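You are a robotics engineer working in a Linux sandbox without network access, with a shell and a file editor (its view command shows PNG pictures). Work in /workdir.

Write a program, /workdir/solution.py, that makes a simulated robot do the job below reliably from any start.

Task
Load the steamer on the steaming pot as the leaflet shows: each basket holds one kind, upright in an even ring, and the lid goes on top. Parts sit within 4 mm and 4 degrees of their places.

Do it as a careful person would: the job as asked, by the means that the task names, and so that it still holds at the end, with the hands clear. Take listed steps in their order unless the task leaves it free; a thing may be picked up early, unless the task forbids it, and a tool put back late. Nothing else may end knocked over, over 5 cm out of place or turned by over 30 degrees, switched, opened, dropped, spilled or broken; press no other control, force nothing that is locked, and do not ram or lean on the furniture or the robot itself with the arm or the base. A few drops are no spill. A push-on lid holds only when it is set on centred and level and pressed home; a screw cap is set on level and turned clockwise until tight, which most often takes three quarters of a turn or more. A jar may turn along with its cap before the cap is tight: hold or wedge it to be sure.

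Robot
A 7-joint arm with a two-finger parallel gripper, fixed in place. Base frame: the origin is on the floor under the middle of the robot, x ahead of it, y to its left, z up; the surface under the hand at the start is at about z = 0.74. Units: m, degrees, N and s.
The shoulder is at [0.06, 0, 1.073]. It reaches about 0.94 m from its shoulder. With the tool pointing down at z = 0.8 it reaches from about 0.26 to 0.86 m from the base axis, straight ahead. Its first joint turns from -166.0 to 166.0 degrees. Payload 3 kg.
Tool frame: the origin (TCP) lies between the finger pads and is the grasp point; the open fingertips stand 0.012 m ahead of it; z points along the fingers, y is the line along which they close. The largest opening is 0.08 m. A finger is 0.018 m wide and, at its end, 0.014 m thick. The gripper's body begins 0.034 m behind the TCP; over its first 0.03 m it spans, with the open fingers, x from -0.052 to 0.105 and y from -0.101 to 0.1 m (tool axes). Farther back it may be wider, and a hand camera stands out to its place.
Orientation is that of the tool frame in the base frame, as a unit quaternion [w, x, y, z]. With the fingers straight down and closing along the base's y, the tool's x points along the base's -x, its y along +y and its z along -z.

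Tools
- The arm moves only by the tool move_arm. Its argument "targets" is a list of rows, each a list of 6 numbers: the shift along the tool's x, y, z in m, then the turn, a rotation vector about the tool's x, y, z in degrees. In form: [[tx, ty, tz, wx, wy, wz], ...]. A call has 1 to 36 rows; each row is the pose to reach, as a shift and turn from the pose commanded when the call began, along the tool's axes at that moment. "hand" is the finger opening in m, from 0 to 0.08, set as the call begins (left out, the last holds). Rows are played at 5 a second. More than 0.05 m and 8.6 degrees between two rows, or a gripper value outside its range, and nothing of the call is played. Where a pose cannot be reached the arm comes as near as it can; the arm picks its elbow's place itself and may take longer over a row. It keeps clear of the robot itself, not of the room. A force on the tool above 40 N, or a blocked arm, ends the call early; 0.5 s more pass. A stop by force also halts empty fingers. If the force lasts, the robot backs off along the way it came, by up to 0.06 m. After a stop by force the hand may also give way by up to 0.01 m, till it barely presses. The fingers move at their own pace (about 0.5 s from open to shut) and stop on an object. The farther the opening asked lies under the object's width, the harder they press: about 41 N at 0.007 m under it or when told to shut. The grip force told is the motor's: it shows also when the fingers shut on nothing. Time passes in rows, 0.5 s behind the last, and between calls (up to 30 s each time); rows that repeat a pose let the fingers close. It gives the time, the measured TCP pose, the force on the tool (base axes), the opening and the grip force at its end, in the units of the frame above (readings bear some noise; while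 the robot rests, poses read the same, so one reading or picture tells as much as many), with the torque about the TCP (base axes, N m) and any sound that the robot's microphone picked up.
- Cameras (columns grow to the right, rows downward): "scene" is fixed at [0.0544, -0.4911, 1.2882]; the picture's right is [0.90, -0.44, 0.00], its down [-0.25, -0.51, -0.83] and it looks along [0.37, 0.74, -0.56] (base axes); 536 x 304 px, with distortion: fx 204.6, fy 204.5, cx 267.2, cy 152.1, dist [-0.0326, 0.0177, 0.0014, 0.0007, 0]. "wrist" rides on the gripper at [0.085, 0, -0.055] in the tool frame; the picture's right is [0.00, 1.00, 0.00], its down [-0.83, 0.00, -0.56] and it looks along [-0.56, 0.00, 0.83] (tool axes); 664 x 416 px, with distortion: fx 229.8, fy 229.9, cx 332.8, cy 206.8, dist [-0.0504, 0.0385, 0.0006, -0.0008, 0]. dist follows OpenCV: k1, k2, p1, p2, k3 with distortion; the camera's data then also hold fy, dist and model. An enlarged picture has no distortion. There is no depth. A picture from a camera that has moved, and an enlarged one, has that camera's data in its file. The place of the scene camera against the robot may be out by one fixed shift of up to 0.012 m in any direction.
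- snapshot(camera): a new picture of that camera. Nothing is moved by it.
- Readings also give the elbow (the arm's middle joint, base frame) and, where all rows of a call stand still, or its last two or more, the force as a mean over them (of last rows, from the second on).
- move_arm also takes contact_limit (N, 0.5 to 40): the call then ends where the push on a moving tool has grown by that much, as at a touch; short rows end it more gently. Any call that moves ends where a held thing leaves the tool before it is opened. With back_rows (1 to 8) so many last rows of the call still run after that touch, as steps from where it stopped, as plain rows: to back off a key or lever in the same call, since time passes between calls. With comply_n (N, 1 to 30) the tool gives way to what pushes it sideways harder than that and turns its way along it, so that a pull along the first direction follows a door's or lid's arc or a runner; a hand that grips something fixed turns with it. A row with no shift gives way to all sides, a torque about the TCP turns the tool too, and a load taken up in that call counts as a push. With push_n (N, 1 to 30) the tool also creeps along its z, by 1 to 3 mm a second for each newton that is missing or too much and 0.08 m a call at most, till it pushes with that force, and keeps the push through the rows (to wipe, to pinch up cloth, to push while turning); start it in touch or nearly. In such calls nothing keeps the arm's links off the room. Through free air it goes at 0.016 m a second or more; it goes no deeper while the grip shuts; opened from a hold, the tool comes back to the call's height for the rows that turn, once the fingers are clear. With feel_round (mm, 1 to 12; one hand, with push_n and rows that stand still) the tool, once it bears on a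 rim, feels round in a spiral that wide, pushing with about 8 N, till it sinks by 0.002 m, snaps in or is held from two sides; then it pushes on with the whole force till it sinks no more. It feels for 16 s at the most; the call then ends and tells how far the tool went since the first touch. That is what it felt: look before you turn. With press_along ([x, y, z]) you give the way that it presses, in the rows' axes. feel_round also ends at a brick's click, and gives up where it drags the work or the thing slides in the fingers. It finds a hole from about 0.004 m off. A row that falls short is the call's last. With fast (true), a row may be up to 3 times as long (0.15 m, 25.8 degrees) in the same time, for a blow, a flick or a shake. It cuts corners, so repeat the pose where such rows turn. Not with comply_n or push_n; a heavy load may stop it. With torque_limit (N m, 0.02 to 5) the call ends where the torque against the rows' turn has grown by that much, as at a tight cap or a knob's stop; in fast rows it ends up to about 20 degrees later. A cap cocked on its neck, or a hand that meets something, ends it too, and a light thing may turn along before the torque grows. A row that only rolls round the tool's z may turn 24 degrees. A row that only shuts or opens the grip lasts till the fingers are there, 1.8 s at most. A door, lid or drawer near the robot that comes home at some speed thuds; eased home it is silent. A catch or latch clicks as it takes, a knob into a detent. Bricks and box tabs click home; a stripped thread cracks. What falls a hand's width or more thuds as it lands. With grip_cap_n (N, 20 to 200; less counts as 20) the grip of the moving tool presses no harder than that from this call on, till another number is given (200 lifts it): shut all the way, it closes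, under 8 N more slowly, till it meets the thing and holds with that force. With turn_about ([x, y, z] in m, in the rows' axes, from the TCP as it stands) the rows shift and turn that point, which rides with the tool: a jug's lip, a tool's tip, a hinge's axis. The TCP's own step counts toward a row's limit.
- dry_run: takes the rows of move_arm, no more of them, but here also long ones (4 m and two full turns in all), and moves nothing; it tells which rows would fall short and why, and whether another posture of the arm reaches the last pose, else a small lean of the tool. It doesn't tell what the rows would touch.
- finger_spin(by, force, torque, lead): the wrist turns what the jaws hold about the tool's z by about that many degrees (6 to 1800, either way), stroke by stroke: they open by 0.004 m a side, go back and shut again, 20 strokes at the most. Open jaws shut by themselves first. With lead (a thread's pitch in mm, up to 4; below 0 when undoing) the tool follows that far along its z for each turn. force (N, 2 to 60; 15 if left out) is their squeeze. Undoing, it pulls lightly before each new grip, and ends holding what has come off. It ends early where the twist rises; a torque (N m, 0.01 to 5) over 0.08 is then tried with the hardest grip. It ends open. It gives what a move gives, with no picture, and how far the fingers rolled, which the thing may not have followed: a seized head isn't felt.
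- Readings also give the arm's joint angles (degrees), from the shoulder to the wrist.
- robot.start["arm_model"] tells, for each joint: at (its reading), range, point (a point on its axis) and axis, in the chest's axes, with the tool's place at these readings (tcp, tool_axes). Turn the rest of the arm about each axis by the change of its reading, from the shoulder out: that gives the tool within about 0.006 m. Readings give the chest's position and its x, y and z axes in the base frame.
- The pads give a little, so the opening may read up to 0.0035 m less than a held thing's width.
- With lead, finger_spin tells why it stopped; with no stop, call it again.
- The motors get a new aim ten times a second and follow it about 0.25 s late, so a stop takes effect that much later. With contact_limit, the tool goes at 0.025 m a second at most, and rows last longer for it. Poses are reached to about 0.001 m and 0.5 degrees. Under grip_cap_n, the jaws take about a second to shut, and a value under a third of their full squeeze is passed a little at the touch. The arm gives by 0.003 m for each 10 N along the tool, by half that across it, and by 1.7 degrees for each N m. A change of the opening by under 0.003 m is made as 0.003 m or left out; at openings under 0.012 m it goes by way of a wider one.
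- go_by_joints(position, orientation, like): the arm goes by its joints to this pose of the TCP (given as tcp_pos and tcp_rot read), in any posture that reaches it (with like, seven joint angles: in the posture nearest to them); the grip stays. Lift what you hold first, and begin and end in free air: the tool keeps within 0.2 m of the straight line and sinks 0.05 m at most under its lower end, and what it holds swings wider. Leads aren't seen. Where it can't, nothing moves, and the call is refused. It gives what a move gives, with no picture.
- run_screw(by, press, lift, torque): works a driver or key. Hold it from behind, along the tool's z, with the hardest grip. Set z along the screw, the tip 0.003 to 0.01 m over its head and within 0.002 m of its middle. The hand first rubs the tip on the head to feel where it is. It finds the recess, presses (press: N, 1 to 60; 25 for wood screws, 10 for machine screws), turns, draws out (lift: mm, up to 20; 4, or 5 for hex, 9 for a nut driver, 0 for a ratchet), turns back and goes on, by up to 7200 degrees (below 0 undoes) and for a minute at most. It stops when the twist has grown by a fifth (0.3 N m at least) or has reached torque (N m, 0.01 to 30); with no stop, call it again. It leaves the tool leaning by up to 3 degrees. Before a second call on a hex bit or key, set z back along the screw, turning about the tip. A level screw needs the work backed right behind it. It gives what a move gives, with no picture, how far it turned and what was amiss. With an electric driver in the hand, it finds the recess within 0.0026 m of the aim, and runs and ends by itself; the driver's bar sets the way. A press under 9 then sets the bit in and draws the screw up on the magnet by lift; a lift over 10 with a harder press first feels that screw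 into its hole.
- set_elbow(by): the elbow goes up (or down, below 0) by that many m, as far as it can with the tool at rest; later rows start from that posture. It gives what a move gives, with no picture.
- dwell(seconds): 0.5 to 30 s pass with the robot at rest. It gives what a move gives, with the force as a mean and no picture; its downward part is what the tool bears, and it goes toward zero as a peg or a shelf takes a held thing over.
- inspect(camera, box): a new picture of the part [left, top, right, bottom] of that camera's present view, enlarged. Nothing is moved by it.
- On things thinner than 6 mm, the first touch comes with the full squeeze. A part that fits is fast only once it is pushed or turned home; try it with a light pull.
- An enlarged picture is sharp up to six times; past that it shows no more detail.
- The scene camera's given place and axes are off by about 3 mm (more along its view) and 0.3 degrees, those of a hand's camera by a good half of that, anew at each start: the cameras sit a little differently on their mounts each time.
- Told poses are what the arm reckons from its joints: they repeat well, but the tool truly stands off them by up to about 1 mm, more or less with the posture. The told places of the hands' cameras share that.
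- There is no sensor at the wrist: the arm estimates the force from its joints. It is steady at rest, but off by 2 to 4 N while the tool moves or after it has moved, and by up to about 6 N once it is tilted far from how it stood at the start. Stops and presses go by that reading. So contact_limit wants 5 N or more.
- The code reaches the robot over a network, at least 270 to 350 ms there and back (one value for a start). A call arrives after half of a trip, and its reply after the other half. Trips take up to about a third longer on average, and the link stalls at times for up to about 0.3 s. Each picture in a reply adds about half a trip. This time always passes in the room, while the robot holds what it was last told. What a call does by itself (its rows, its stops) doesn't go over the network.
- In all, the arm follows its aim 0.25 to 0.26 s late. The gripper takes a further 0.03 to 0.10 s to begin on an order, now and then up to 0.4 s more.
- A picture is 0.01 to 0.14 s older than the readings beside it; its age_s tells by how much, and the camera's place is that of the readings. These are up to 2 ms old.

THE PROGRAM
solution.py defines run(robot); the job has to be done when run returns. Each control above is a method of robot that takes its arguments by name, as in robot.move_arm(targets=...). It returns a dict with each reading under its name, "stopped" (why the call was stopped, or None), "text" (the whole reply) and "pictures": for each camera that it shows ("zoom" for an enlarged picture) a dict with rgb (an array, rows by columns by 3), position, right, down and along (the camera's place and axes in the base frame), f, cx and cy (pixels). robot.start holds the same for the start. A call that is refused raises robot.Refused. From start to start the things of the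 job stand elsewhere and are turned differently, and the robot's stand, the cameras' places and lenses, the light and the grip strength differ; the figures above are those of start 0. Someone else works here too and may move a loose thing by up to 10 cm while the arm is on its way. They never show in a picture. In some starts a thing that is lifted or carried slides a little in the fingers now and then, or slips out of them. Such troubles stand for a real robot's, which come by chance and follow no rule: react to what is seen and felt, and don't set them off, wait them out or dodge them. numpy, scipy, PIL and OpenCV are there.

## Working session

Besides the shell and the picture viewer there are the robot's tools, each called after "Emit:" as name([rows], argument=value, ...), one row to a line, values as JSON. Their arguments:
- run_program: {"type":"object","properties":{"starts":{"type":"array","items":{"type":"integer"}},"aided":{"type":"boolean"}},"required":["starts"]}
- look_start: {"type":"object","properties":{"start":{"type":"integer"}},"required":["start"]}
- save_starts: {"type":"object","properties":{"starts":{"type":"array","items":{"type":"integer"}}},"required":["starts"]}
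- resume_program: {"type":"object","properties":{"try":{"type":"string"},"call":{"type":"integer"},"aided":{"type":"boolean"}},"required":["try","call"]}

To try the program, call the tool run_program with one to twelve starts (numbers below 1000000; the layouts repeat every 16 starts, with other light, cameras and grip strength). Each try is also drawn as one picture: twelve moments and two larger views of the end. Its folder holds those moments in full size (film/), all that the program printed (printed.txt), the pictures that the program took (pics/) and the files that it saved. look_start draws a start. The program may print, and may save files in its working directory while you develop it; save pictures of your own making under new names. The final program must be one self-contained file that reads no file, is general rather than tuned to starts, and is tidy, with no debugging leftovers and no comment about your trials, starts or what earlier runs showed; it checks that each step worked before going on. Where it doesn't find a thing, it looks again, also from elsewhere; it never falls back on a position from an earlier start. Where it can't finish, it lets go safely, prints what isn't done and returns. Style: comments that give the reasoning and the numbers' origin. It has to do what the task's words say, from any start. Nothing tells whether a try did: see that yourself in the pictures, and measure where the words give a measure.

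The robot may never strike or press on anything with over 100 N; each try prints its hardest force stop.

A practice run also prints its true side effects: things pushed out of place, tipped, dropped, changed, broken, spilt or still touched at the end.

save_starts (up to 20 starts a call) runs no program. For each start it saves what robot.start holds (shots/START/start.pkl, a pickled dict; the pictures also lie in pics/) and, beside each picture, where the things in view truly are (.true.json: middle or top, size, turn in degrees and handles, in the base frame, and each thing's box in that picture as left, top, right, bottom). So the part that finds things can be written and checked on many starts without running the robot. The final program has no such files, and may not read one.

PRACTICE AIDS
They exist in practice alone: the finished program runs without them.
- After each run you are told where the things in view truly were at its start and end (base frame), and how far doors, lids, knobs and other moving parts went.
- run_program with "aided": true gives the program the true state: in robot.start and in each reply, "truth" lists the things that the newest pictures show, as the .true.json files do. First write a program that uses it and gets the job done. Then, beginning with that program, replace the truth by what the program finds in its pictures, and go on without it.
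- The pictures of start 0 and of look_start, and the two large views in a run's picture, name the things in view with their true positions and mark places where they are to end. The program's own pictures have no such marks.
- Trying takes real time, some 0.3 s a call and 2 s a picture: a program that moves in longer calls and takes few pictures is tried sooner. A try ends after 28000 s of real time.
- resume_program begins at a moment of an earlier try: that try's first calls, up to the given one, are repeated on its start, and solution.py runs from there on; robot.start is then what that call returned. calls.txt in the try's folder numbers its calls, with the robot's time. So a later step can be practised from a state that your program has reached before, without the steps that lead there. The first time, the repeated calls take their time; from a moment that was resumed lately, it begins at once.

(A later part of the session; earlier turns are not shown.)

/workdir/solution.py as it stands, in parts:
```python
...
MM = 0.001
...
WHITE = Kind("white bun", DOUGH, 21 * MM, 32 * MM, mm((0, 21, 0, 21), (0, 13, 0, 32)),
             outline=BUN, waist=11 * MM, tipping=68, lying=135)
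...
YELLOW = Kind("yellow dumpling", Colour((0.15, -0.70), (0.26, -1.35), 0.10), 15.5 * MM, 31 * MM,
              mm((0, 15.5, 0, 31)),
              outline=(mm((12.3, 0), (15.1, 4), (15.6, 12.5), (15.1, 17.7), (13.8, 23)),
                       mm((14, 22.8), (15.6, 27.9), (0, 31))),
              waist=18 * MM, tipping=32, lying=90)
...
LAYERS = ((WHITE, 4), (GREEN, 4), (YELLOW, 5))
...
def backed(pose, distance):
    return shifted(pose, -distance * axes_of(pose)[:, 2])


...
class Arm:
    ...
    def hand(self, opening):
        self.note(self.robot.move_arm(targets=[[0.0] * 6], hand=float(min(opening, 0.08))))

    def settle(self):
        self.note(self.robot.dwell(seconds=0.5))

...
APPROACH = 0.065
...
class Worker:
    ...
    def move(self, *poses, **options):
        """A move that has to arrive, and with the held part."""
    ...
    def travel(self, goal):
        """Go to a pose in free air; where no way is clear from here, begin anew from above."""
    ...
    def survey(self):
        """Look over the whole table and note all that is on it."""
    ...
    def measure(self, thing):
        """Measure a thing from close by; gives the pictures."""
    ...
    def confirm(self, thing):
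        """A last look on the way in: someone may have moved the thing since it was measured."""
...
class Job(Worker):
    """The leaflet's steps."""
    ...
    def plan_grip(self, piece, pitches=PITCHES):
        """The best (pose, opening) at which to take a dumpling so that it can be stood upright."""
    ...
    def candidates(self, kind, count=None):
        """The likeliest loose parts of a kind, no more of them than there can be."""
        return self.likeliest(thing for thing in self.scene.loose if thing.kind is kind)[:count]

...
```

```bash
cd /workdir && cat > work/x16.py <<'E'

def run(robot):
    out=open('log.txt','w',buffering=1); rng=np.random.default_rng(1)
    job=Job(robot); job.survey(); arm=job.arm
    def rd(): r=arm.reading; return '%.1f %.1f'%(r['finger_gap']*1e3,r['grip_force'])
    for kind,count,trials in ((WHITE,2,70),(YELLOW,4,36)):
        for piece in job.candidates(kind,dict(LAYERS)[kind]):
            if not count: break
            try:
                job.measure(piece)
                plan=piece.tilt<3 and job.plan_grip(piece,[0.0])
                if not plan: continue
                count-=1
                arm.hand(plan[1]); job.travel(backed(plan[0],APPROACH)); job.confirm(piece); job.move(plan[0],step=0.01,contact_limit=10)
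                print('#',kind.name,(piece.foot*1e3).round(),file=out)
                c=2e3*kind.radius-.5
                for k in range(trials):
                    asked=c-rng.uniform(0.2,2.0 if kind is WHITE else 0.8+1.2*k/trials); wide=asked+rng.choice([4,4,9])+rng.uniform(-.3,.3)
                    arm.hand(wide*MM); L=['%.2f'%wide,'%.1f'%(arm.opening*1e3),'%.2f'%asked]; t=arm.reading['time']
                    arm.hand(asked*MM); L+=['%.1f'%(arm.reading['time']-t),rd()]; F=[]
                    for i in range(3): arm.settle(); L.append(rd()); F.append(arm.reading['grip_force'])
                    F=np.mean(F); g=arm.opening*1e3
                    if .3<F<1.5: c=.6*c+.4*(g+F/.7)
                    elif F<=.3: c=min(c,.4*c+.6*(g+F/.7))
                    print(*L,'%.2f'%c,file=out)
                arm.hand(plan[1]); job.move(backed(arm.pose,APPROACH),step=0.015)
            except Setback as why: print('# skip',why,file=out)
E
cat src/p*.py work/x16.py > solution.py
```

```text
(no output)
```

Emit:
run_program(starts=[51,53,95,101], aided=true)

```text
start 51: the program ran to its end; ended at 2218 s after 1531 calls; force stops 0; side effects: st open1 broken; st open3 broken; st open4 broken; picture: runs/051_start51/film.png
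truly, at the start (base frame, m): steaming pot middle [0.432, 0.476, 0.77], turned -45.0 degrees; bamboo basket middle [0.33, 0.65, 0.768], turned -43.0 degrees; white bun middle [0.596, 0.404, 0.766], turned -51.0 degrees; white bun middle [0.618, 0.198, 0.766], turned 75.0 degrees; white bun middle [0.707, 0.164, 0.761], turned -65.0 degrees; white bun middle [0.701, 0.08, 0.756], turned -48.0 degrees; bamboo basket middle [0.225, 0.848, 0.768], turned 102.0 degrees; round green dumpling middle [0.843, 0.226, 0.754], turned -165.0 degrees; round green dumpling middle [0.503, 0.346, 0.764], turned -89.0 degrees; round green dumpling middle [0.433, 0.274, 0.764], turned -79.0 degrees; round green dumpling middle [0.765, 0.459, 0.754], turned -162.0 degrees; bamboo basket middle [0.187, 0.518, 0.768], turned 36.0 degrees; open yellow dumpling middle [0.687, 0.324, 0.765], turned -103.0 degrees; open yellow dumpling middle [0.704, 0.261, 0.765], turned 2.0 degrees; open yellow dumpling middle [0.632, 0.029, 0.755], turned 153.0 degrees; open yellow dumpling middle [0.471, 0.123, 0.755], turned -61.0 degrees
truly, at the end (base frame, m): steaming pot middle [0.432, 0.476, 0.77], turned -45.0 degrees; bamboo basket middle [0.33, 0.65, 0.768], turned -43.0 degrees; white bun middle [0.596, 0.404, 0.766], turned -51.0 degrees; white bun middle [0.618, 0.198, 0.766], turned 76.0 degrees; white bun middle [0.709, 0.162, 0.76], turned -61.0 degrees; white bun middle [0.702, 0.079, 0.756], turned -48.0 degrees; bamboo basket middle [0.225, 0.848, 0.768], turned 102.0 degrees; round green dumpling middle [0.843, 0.226, 0.754], turned -165.0 degrees; round green dumpling middle [0.503, 0.346, 0.764], turned -89.0 degrees; round green dumpling middle [0.433, 0.274, 0.764], turned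 -79.0 degrees; round green dumpling middle [0.765, 0.459, 0.754], turned -162.0 degrees; bamboo basket middle [0.187, 0.518, 0.768], turned 36.0 degrees; open yellow dumpling middle [0.687, 0.324, 0.765], turned -99.0 degrees; open yellow dumpling middle [0.705, 0.262, 0.765], turned -4.0 degrees; open yellow dumpling middle [0.632, 0.029, 0.755], turned 153.0 degrees; open yellow dumpling middle [0.471, 0.122, 0.755], turned -53.0 degrees

start 53: the program ran to its end; ended at 1917 s after 1355 calls; force stops 0; side effects: none; picture: runs/051_start53/film.png
truly, at the start (base frame, m): steaming pot middle [0.351, 0.384, 0.77], turned -48.0 degrees; bamboo basket middle [0.246, 0.588, 0.768], turned -46.0 degrees; white bun middle [0.693, 0.331, 0.756], turned 91.0 degrees; white bun middle [0.656, 0.175, 0.766], turned 163.0 degrees; white bun middle [0.606, 0.226, 0.766], turned 119.0 degrees; white bun middle [0.268, 0.218, 0.756], turned -159.0 degrees; bamboo basket middle [0.133, 0.809, 0.768], turned 26.0 degrees; round green dumpling middle [0.364, 0.206, 0.764], turned -64.0 degrees; round green dumpling middle [0.193, 0.32, 0.754], turned 27.0 degrees; round green dumpling middle [0.472, 0.097, 0.764], turned 18.0 degrees; round green dumpling middle [0.482, 0.264, 0.764], turned -140.0 degrees; bamboo basket middle [0.127, 0.445, 0.768], turned 41.0 degrees; open yellow dumpling middle [0.592, 0.319, 0.765], turned -173.0 degrees; open yellow dumpling middle [0.758, 0.17, 0.755], turned 115.0 degrees; open yellow dumpling middle [0.473, 0.376, 0.755], turned -130.0 degrees; open yellow dumpling middle [0.411, 0.038, 0.755], turned -158.0 degrees
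truly, at the end (base frame, m): steaming pot middle [0.351, 0.384, 0.77], turned -48.0 degrees; bamboo basket middle [0.246, 0.588, 0.768], turned -46.0 degrees; white bun middle [0.693, 0.331, 0.756], turned 90.0 degrees; white bun middle [0.656, 0.176, 0.766], turned 164.0 degrees; white bun middle [0.56, 0.275, 0.766], turned 122.0 degrees; white bun middle [0.268, 0.218, 0.756], turned -159.0 degrees; bamboo basket middle [0.133, 0.809, 0.768], turned 26.0 degrees; round green dumpling middle [0.364, 0.206, 0.764], turned -64.0 degrees; round green dumpling middle [0.193, 0.32, 0.754], turned 27.0 degrees; round green dumpling middle [0.472, 0.097, 0.764], turned 18.0 degrees; round green dumpling middle [0.482, 0.264, 0.764], turned -140.0 degrees; bamboo basket middle [0.127, 0.445, 0.768], turned 41.0 degrees; open yellow dumpling middle [0.592, 0.319, 0.765], turned -160.0 degrees; open yellow dumpling middle [0.758, 0.17, 0.755], turned 111.0 degrees; open yellow dumpling middle [0.473, 0.376, 0.755], turned -130.0 degrees; open yellow dumpling middle [0.411, 0.039, 0.755], turned -149.0 degrees

start 95: the program ran to its end; ended at 1873 s after 1347 calls; force stops 0; side effects: none; picture: runs/051_start95/film.png
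truly, at the start (base frame, m): steaming pot middle [0.494, 0.461, 0.77], turned -42.0 degrees; bamboo basket middle [0.404, 0.644, 0.768], turned -41.0 degrees; white bun middle [0.6, 0.251, 0.766], turned -165.0 degrees; white bun middle [0.668, 0.287, 0.766], turned -166.0 degrees; white bun middle [0.687, 0.025, 0.756], turned 12.0 degrees; white bun middle [0.8, 0.132, 0.756], turned -177.0 degrees; bamboo basket middle [0.294, 0.834, 0.768], turned -132.0 degrees; round green dumpling middle [0.806, 0.345, 0.759], turned -111.0 degrees; round green dumpling middle [0.57, 0.314, 0.764], turned -125.0 degrees; round green dumpling middle [0.609, 0.069, 0.754], turned -47.0 degrees; round green dumpling middle [0.454, 0.238, 0.754], turned 123.0 degrees; bamboo basket middle [0.265, 0.513, 0.768], turned 35.0 degrees; open yellow dumpling middle [0.623, 0.458, 0.755], turned 45.0 degrees; open yellow dumpling middle [0.785, 0.263, 0.765], turned -27.0 degrees; open yellow dumpling middle [0.514, 0.166, 0.755], turned 95.0 degrees; open yellow dumpling middle [0.678, 0.161, 0.765], turned 63.0 degrees
truly, at the end (base frame, m): steaming pot middle [0.494, 0.461, 0.77], turned -42.0 degrees; bamboo basket middle [0.404, 0.644, 0.768], turned -41.0 degrees; white bun middle [0.6, 0.252, 0.766], turned -166.0 degrees; white bun middle [0.668, 0.287, 0.766], turned -167.0 degrees; white bun middle [0.687, 0.025, 0.756], turned 12.0 degrees; white bun middle [0.8, 0.132, 0.756], turned -177.0 degrees; bamboo basket middle [0.294, 0.834, 0.768], turned -132.0 degrees; round green dumpling middle [0.81, 0.35, 0.754], turned -120.0 degrees; round green dumpling middle [0.57, 0.314, 0.764], turned -125.0 degrees; round green dumpling middle [0.609, 0.069, 0.754], turned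 -47.0 degrees; round green dumpling middle [0.454, 0.238, 0.754], turned 123.0 degrees; bamboo basket middle [0.265, 0.513, 0.768], turned 35.0 degrees; open yellow dumpling middle [0.623, 0.458, 0.755], turned 45.0 degrees; open yellow dumpling middle [0.749, 0.307, 0.765], turned -28.0 degrees; open yellow dumpling middle [0.513, 0.166, 0.755], turned 106.0 degrees; open yellow dumpling middle [0.679, 0.161, 0.765], turned 76.0 degrees

start 101: the program ran to its end; ended at 1846 s after 1343 calls; force stops 0; side effects: st open1 broken; picture: runs/051_start101/film.png
truly, at the start (base frame, m): steaming pot middle [0.351, 0.384, 0.77], turned -48.0 degrees; bamboo basket middle [0.246, 0.588, 0.768], turned -46.0 degrees; white bun middle [0.693, 0.331, 0.756], turned 91.0 degrees; white bun middle [0.656, 0.175, 0.766], turned 163.0 degrees; white bun middle [0.606, 0.226, 0.766], turned 119.0 degrees; white bun middle [0.268, 0.218, 0.756], turned -159.0 degrees; bamboo basket middle [0.133, 0.809, 0.768], turned 26.0 degrees; round green dumpling middle [0.364, 0.206, 0.764], turned -64.0 degrees; round green dumpling middle [0.193, 0.32, 0.754], turned 27.0 degrees; round green dumpling middle [0.472, 0.097, 0.764], turned 18.0 degrees; round green dumpling middle [0.482, 0.264, 0.764], turned -140.0 degrees; bamboo basket middle [0.127, 0.445, 0.768], turned 41.0 degrees; open yellow dumpling middle [0.592, 0.319, 0.765], turned -173.0 degrees; open yellow dumpling middle [0.758, 0.17, 0.755], turned 115.0 degrees; open yellow dumpling middle [0.473, 0.376, 0.755], turned -130.0 degrees; open yellow dumpling middle [0.411, 0.038, 0.755], turned -158.0 degrees
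truly, at the end (base frame, m): steaming pot middle [0.351, 0.384, 0.77], turned -48.0 degrees; bamboo basket middle [0.246, 0.588, 0.768], turned -46.0 degrees; white bun middle [0.693, 0.331, 0.756], turned 91.0 degrees; white bun middle [0.656, 0.175, 0.766], turned 163.0 degrees; white bun middle [0.605, 0.225, 0.766], turned 119.0 degrees; white bun middle [0.268, 0.218, 0.756], turned -159.0 degrees; bamboo basket middle [0.133, 0.809, 0.768], turned 26.0 degrees; round green dumpling middle [0.364, 0.206, 0.764], turned -64.0 degrees; round green dumpling middle [0.193, 0.32, 0.754], turned 27.0 degrees; round green dumpling middle [0.472, 0.097, 0.764], turned 18.0 degrees; round green dumpling middle [0.482, 0.264, 0.764], turned -140.0 degrees; bamboo basket middle [0.127, 0.445, 0.768], turned 41.0 degrees; open yellow dumpling middle [0.592, 0.319, 0.765], turned 180.0 degrees; open yellow dumpling middle [0.759, 0.17, 0.755], turned 103.0 degrees; open yellow dumpling middle [0.473, 0.376, 0.755], turned -130.0 degrees; open yellow dumpling middle [0.41, 0.039, 0.755], turned -155.0 degrees
```

```bash
cd /workdir; for s in 51 53 95 101; do echo "== $s"; grep -n "^#" runs/051_start$s/log.txt | tr '\n' ';'; echo; done; echo; awk '/^#/{k=$2; n+=(k=="yellow")} k=="yellow" && n<=2' runs/051_start101/log.txt
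```

```text
== 51
1:# white bun [618. 198. 750.];72:# white bun [701.  79. 740.];143:# yellow dumpling [687. 323. 750.];180:# yellow dumpling [703. 260. 750.];217:# yellow dumpling [700. 439. 740.];254:# yellow dumpling [470. 122. 740.];
== 53
1:# white bun [656. 176. 750.];72:# skip the white bun is not where it was;73:# white bun [693. 331. 740.];144:# yellow dumpling [592. 320. 750.];181:# yellow dumpling [411.  39. 740.];218:# yellow dumpling [758. 171. 740.];
== 95
1:# white bun [601. 252. 749.];72:# white bun [669. 287. 749.];143:# skip the yellow dumpling is not where it was;144:# yellow dumpling [679. 161. 749.];181:# yellow dumpling [655. 211. 749.];218:# yellow dumpling [515. 166. 740.];
== 101
1:# white bun [606. 225. 749.];72:# white bun [657. 175. 749.];143:# yellow dumpling [592. 318. 749.];180:# yellow dumpling [411.  38. 739.];217:# yellow dumpling [759. 169. 739.];

# yellow dumpling [592. 318. 749.]
39.14 39.4 30.13 3.0 30.6 0.5 30.6 0.3 30.6 0.6 30.6 0.1 30.73
39.14 39.6 30.34 5.8 30.6 0.1 30.6 0.2 30.6 0.1 30.6 0.0 30.73
39.28 39.6 30.21 5.9 30.6 0.1 30.6 0.6 30.6 0.2 30.6 0.0 30.73
33.90 33.7 30.18 1.6 30.6 0.0 30.6 0.2 30.6 0.3 30.6 0.1 30.73
34.12 33.7 29.92 1.5 29.8 0.4 29.8 0.6 29.8 0.9 29.8 0.3 30.70
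34.13 33.8 29.88 1.5 29.9 0.2 29.9 0.2 29.9 0.3 29.9 0.3 30.45
33.68 33.8 29.72 2.0 30.8 0.1 30.8 0.1 30.8 0.0 30.8 0.0 30.45
33.96 33.7 29.88 1.0 29.8 0.1 29.8 0.4 29.8 0.2 29.8 0.0 30.23
33.52 33.8 29.70 1.1 29.9 0.4 29.9 0.4 29.9 0.1 29.9 0.4 30.23
38.74 38.9 29.71 1.1 29.9 0.4 29.9 0.7 29.9 0.1 29.9 0.3 30.31
38.99 38.9 29.71 5.8 29.9 0.1 29.9 0.1 29.9 0.2 29.9 0.4 30.26
33.59 34.0 29.40 1.4 29.1 0.4 29.1 0.4 29.1 0.5 29.1 0.5 30.06
33.69 34.2 29.51 1.0 29.2 0.6 29.2 0.6 29.2 0.7 29.2 0.3 30.02
37.63 37.2 28.81 1.5 27.4 2.6 27.4 2.9 27.4 2.7 27.4 2.4 30.02
38.38 38.2 29.31 1.0 29.4 0.3 29.4 0.6 29.4 0.9 29.4 0.6 30.17
33.46 33.3 29.70 1.5 29.6 0.3 29.6 0.3 29.6 0.8 29.6 0.4 30.23
33.42 33.5 29.49 1.0 29.6 0.5 29.6 0.3 29.6 0.2 29.6 0.5 30.17
32.76 32.6 28.82 1.0 28.9 0.4 28.9 0.5 28.9 1.4 28.9 0.7 30.16
33.58 33.8 29.60 5.9 29.9 0.2 29.9 0.2 29.9 0.0 29.9 0.2 30.12
38.45 38.9 29.58 5.9 29.9 0.0 29.9 0.2 29.9 0.0 29.9 0.0 30.04
37.73 38.1 28.64 1.2 27.5 2.4 27.5 2.2 27.5 2.4 27.5 2.2 30.04
38.61 38.4 29.48 1.2 29.6 0.7 29.6 0.5 29.6 0.5 29.6 0.2 30.09
38.63 38.6 29.61 1.4 29.8 0.2 29.8 0.6 29.8 0.6 29.8 0.3 30.26
33.43 33.7 29.51 1.0 29.8 0.4 29.8 0.2 29.8 0.6 29.8 0.4 30.31
37.81 37.7 28.74 2.0 28.7 0.2 28.7 0.0 28.7 0.0 28.7 0.0 29.34
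32.84 32.6 29.09 1.6 28.7 0.1 28.7 0.0 28.7 0.2 28.7 0.0 29.01
37.64 37.7 28.51 1.2 28.7 0.0 28.7 0.0 28.7 0.1 28.7 0.0 28.85
36.08 35.7 27.35 1.2 26.2 2.3 26.2 2.8 26.2 2.5 26.2 2.0 28.85
31.56 31.3 27.61 1.5 27.4 0.9 27.4 1.4 27.4 1.5 27.4 1.3 29.07
31.65 31.5 27.76 1.5 27.7 0.9 27.7 1.5 27.7 0.4 27.7 0.5 28.98
31.89 31.6 27.96 1.6 27.9 0.9 27.9 0.9 27.9 0.7 27.9 0.8 29.01
31.73 31.8 27.93 1.1 28.1 0.3 28.1 0.2 28.1 0.1 28.1 0.7 28.83
37.16 37.1 28.17 1.3 28.1 0.4 28.1 0.3 28.1 0.0 28.1 0.7 28.73
31.26 31.1 27.17 1.5 27.4 1.0 27.4 1.1 27.4 1.3 27.4 1.2 28.88
36.53 36.4 27.71 1.2 27.5 0.6 27.5 0.7 27.5 0.6 27.5 1.4 28.84
37.40 37.6 28.46 1.0 28.6 0.1 28.6 0.0 28.6 0.0 28.6 0.0 28.70
# yellow dumpling [411.  38. 739.]
39.26 39.6 30.22 1.3 30.8 0.0 30.8 0.1 30.6 0.1 30.6 0.0 30.50
34.35 34.7 30.22 1.2 30.6 0.1 30.8 0.2 30.8 0.1 30.6 0.0 30.50
34.18 34.7 29.93 1.4 30.1 1.8 30.1 2.0 30.1 1.5 30.1 2.0 30.50
33.53 33.2 29.70 1.5 30.6 0.0 30.8 0.0 30.8 0.0 30.8 0.1 30.50
33.97 33.7 30.18 1.5 29.9 1.2 29.9 1.2 29.9 1.2 29.9 1.1 30.93
39.03 38.9 30.15 1.1 29.9 0.3 29.9 0.1 29.9 0.3 29.9 0.1 30.45
34.22 34.0 29.96 1.2 29.9 0.0 29.9 0.1 29.9 0.1 29.9 0.0 30.18
33.77 34.0 29.98 1.2 29.9 0.1 29.9 0.1 29.9 0.1 29.9 0.0 30.07
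33.12 33.0 29.24 1.5 29.4 1.8 29.4 1.3 29.4 1.6 29.4 1.9 30.07
32.86 32.5 29.00 1.5 27.7 3.4 27.5 2.5 27.5 3.9 27.7 3.3 30.07
38.36 38.8 29.20 1.1 27.5 2.8 27.5 2.5 27.5 2.5 27.5 2.4 30.07
38.32 38.4 29.18 1.5 27.4 2.4 27.4 2.8 27.4 2.5 27.4 3.2 30.07
33.14 33.3 29.06 1.1 27.5 2.0 27.5 2.2 27.5 2.6 27.5 2.7 30.07
33.27 33.5 29.04 1.5 27.4 2.0 27.4 2.6 27.4 2.0 27.4 2.3 30.07
32.66 32.5 28.90 1.1 29.2 3.4 29.2 2.6 29.2 3.3 29.2 2.8 30.07
38.43 38.2 29.45 1.2 29.9 2.7 29.9 2.4 29.9 2.2 29.9 3.3 30.07
37.72 37.9 28.86 1.2 27.5 3.9 27.5 3.2 27.5 3.9 27.5 3.5 30.07
33.72 33.5 29.85 1.5 29.9 1.2 29.9 1.8 29.9 2.1 29.9 1.9 30.07
32.73 33.0 28.93 1.6 29.8 3.7 29.8 4.1 29.8 3.8 29.8 3.2 30.07
33.50 33.7 29.49 5.9 29.9 1.0 29.9 1.4 29.9 0.8 29.9 0.3 30.48
33.64 33.8 29.82 1.3 29.9 0.4 29.9 0.2 29.9 0.4 29.9 0.2 30.36
38.60 38.9 29.43 1.2 27.9 3.8 27.9 3.1 30.6 0.1 30.6 0.0 31.07
38.41 38.6 29.63 1.2 29.9 1.2 29.9 1.3 29.9 0.9 29.9 1.4 31.28
39.11 38.9 30.00 1.2 29.9 0.1 29.9 0.1 29.9 0.5 29.9 0.0 30.63
38.64 38.9 29.84 1.0 29.9 0.2 29.9 0.1 29.9 0.0 29.9 0.1 30.25
32.72 33.0 28.97 1.2 27.5 3.0 27.5 3.2 27.7 3.7 27.5 3.4 30.25
38.74 38.8 29.59 5.8 29.9 0.8 29.9 0.8 29.9 0.8 29.9 0.9 30.58
33.60 33.8 29.85 1.0 29.9 0.5 29.9 0.4 29.9 0.3 29.9 0.3 30.50
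38.86 38.9 29.73 1.1 29.9 0.0 29.9 0.1 29.9 0.0 29.9 0.0 30.17
33.58 33.8 29.47 1.1 29.8 3.4 29.8 3.4 29.8 2.9 29.8 3.3 30.17
38.25 37.7 29.11 1.1 29.6 3.3 29.6 3.3 29.6 3.2 29.6 3.5 30.17
38.29 38.6 29.30 1.5 27.7 3.3 27.9 3.7 27.5 3.2 27.9 3.8 30.17
32.97 32.6 29.18 1.5 29.6 3.5 29.6 3.5 29.6 3.5 29.6 3.3 30.17
38.27 38.6 29.25 1.4 27.7 3.4 27.7 3.3 27.9 3.7 27.7 3.2 30.17
33.21 32.6 29.21 1.0 29.6 3.4 29.6 3.8 29.6 4.0 29.6 3.2 30.17
33.35 33.7 29.24 1.4 27.7 4.2 27.7 3.1 27.7 3.4 27.7 2.9 30.17
```

```bash
cd /workdir && sh work/mk.sh final && wc -l solution.py src/*.py && cat work/x16.py && grep -n "def \|^class " src/p5_job.py src/p2_arm.py
```

```text
2172 solution.py
  2172 solution.py
   353 src/p1_head.py
   208 src/p2_arm.py
   382 src/p3_see.py
   375 src/p4_scene.py
   854 src/p5_job.py
  4344 total

def run(robot):
    out=open('log.txt','w',buffering=1); rng=np.random.default_rng(1)
    job=Job(robot); job.survey(); arm=job.arm
    def rd(): r=arm.reading; return '%.1f %.1f'%(r['finger_gap']*1e3,r['grip_force'])
    for kind,count,trials in ((WHITE,2,70),(YELLOW,4,36)):
        for piece in job.candidates(kind,dict(LAYERS)[kind]):
            if not count: break
            try:
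                job.measure(piece)
                plan=piece.tilt<3 and job.plan_grip(piece,[0.0])
                if not plan: continue
                count-=1
                arm.hand(plan[1]); job.travel(backed(plan[0],APPROACH)); job.confirm(piece); job.move(plan[0],step=0.01,contact_limit=10)
                print('#',kind.name,(piece.foot*1e3).round(),file=out)
                c=2e3*kind.radius-.5
                for k in range(trials):
                    asked=c-rng.uniform(0.2,2.0 if kind is WHITE else 0.8+1.2*k/trials); wide=asked+rng.choice([4,4,9])+rng.uniform(-.3,.3)
                    arm.hand(wide*MM); L=['%.2f'%wide,'%.1f'%(arm.opening*1e3),'%.2f'%asked]; t=arm.reading['time']
                    arm.hand(asked*MM); L+=['%.1f'%(arm.reading['time']-t),rd()]; F=[]
                    for i in range(3): arm.settle(); L.append(rd()); F.append(arm.reading['grip_force'])
                    F=np.mean(F); g=arm.opening*1e3
                    if .3<F<1.5: c=.6*c+.4*(g+F/.7)
                    elif F<=.3: c=min(c,.4*c+.6*(g+F/.7))
                    print(*L,'%.2f'%c,file=out)
                arm.hand(plan[1]); job.move(backed(arm.pose,APPROACH),step=0.015)
            except Setback as why: print('# skip',why,file=out)
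src/p5_job.py:16:def way_in(pose):
src/p5_job.py:21:def overhead(angle, radius, yaw):
src/p5_job.py:28:def routes(start, goal):
src/p5_job.py:44:def squarely(piece, pose):
src/p5_job.py:50:class Camera:
src/p5_job.py:53:    def __init__(self, arm):
src/p5_job.py:63:    def eye(self, pose):
src/p5_job.py:66:    def pose_to_see(self, point, distance, yaw, pitch, lower):
src/p5_job.py:72:    def picture(self, data):
src/p5_job.py:85:    def snapshot(self):
src/p5_job.py:88:    def zoom(self, thing, margin=0.02):
src/p5_job.py:98:    def balance(self, pictures):
src/p5_job.py:109:class Worker:
src/p5_job.py:112:    def __init__(self, robot):
src/p5_job.py:125:    def room(self, poses, points, without=None):
src/p5_job.py:133:    def arm_fits(self, pose):
src/p5_job.py:138:    def cheapest(self, options, trouble):
src/p5_job.py:149:    def tightness(self, pose, points, without=None, least=3 * MM, plenty=15 * MM):
src/p5_job.py:159:    def turning(self, yaw):
src/p5_job.py:163:    def still_held(self):
src/p5_job.py:172:    def move(self, *poses, **options):
src/p5_job.py:183:    def riding_points(self):
src/p5_job.py:188:    def swing_up(self):
src/p5_job.py:192:        def room(goal):
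src/p5_job.py:203:    def route_to(self, goal):
src/p5_job.py:213:    def unwind(self):
src/p5_job.py:223:    def rise(self):
src/p5_job.py:233:    def travel(self, goal):
src/p5_job.py:248:    def sweep(self, azimuths, radius, yaw):
src/p5_job.py:256:    def look_over_table(self):
src/p5_job.py:271:    def seek(self, thing, spans, tip):
src/p5_job.py:277:    def likeliest(self, things):
src/p5_job.py:282:    def survey(self):
src/p5_job.py:314:    def measure_steamer(self):
src/p5_job.py:321:    def measure_pot(self):
src/p5_job.py:340:    def unavailable(self, thing, why):
src/p5_job.py:344:    def two_views(self, thing):
src/p5_job.py:356:        def trouble(pose):
src/p5_job.py:379:    def fit_lying(self, pictures, piece):
src/p5_job.py:387:    def measure(self, thing):
src/p5_job.py:404:    def confirm(self, thing):
src/p5_job.py:419:    def look_at_held(self):
src/p5_job.py:453:    def close_on(self, thing):
src/p5_job.py:479:    def take(self, thing, grip, opening):
src/p5_job.py:494:    def let_go(self, pose, opening):
src/p5_job.py:520:def misplacement(piece, places):
src/p5_job.py:528:def awkwardness(piece):
src/p5_job.py:538:class Job(Worker):
src/p5_job.py:543:    def plan_grip(self, piece, pitches=PITCHES):
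src/p5_job.py:562:    def plan_tight_grip(self, piece):
src/p5_job.py:566:        def grip(choice):
src/p5_job.py:572:        def drawback(choice):
src/p5_job.py:592:    def take_dumpling(self, piece):
src/p5_job.py:601:    def release_pose(self, spot, yaw, pitch, drop):
src/p5_job.py:606:    def set_aside(self):
src/p5_job.py:617:        def trouble(pose, spot):
src/p5_job.py:635:    def set_in_basket(self, place):
src/p5_job.py:656:    def bring(self, piece, place):
src/p5_job.py:666:    def candidates(self, kind, count=None):
src/p5_job.py:670:    def supply(self, kind):
src/p5_job.py:678:    def fetch(self, kind, place):
src/p5_job.py:685:    def clear_round_pot(self):
src/p5_job.py:700:    def look_into_basket(self, kind, count):
src/p5_job.py:718:    def fill(self, kind, count):
src/p5_job.py:736:    def seat(self, kind):
src/p5_job.py:743:    def seating_pose(self, part, pose, seat, turn):
src/p5_job.py:751:    def move_onto(self, part, seat):
src/p5_job.py:784:    def add_to_stack(self, kind):
src/p5_job.py:814:    def free_hand(self):
src/p5_job.py:826:    def steps(self):
src/p5_job.py:833:def run(robot):
src/p2_arm.py:18:def yaws_at(position, yaw, period=360.0):
src/p2_arm.py:24:def block(x, y, z, spacing):
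src/p2_arm.py:33:def hand_pieces(opening):
src/p2_arm.py:48:def hand_points(opening):
src/p2_arm.py:52:def subdivide(poses, step, turn):
src/p2_arm.py:63:class Arm:
src/p2_arm.py:66:    def __init__(self, robot):
src/p2_arm.py:72:    def note(self, reading, near_yaw=None):
src/p2_arm.py:80:    def squeeze(self):
src/p2_arm.py:85:    def follow(self, poses, step=0.035, **options):
src/p2_arm.py:109:    def swing(self, pose):
src/p2_arm.py:117:    def hand(self, opening):
src/p2_arm.py:120:    def settle(self):
src/p2_arm.py:123:    def feel(self):
src/p2_arm.py:133:    def turned_over(self):
src/p2_arm.py:137:    def raise_elbow(self):
src/p2_arm.py:142:    def forward(self, joints):
src/p2_arm.py:157:    def joints_for(self, pose):
src/p2_arm.py:173:    def posture(self, pose):
src/p2_arm.py:190:def stretch(pose):
src/p2_arm.py:196:def within_reach(pose):
```

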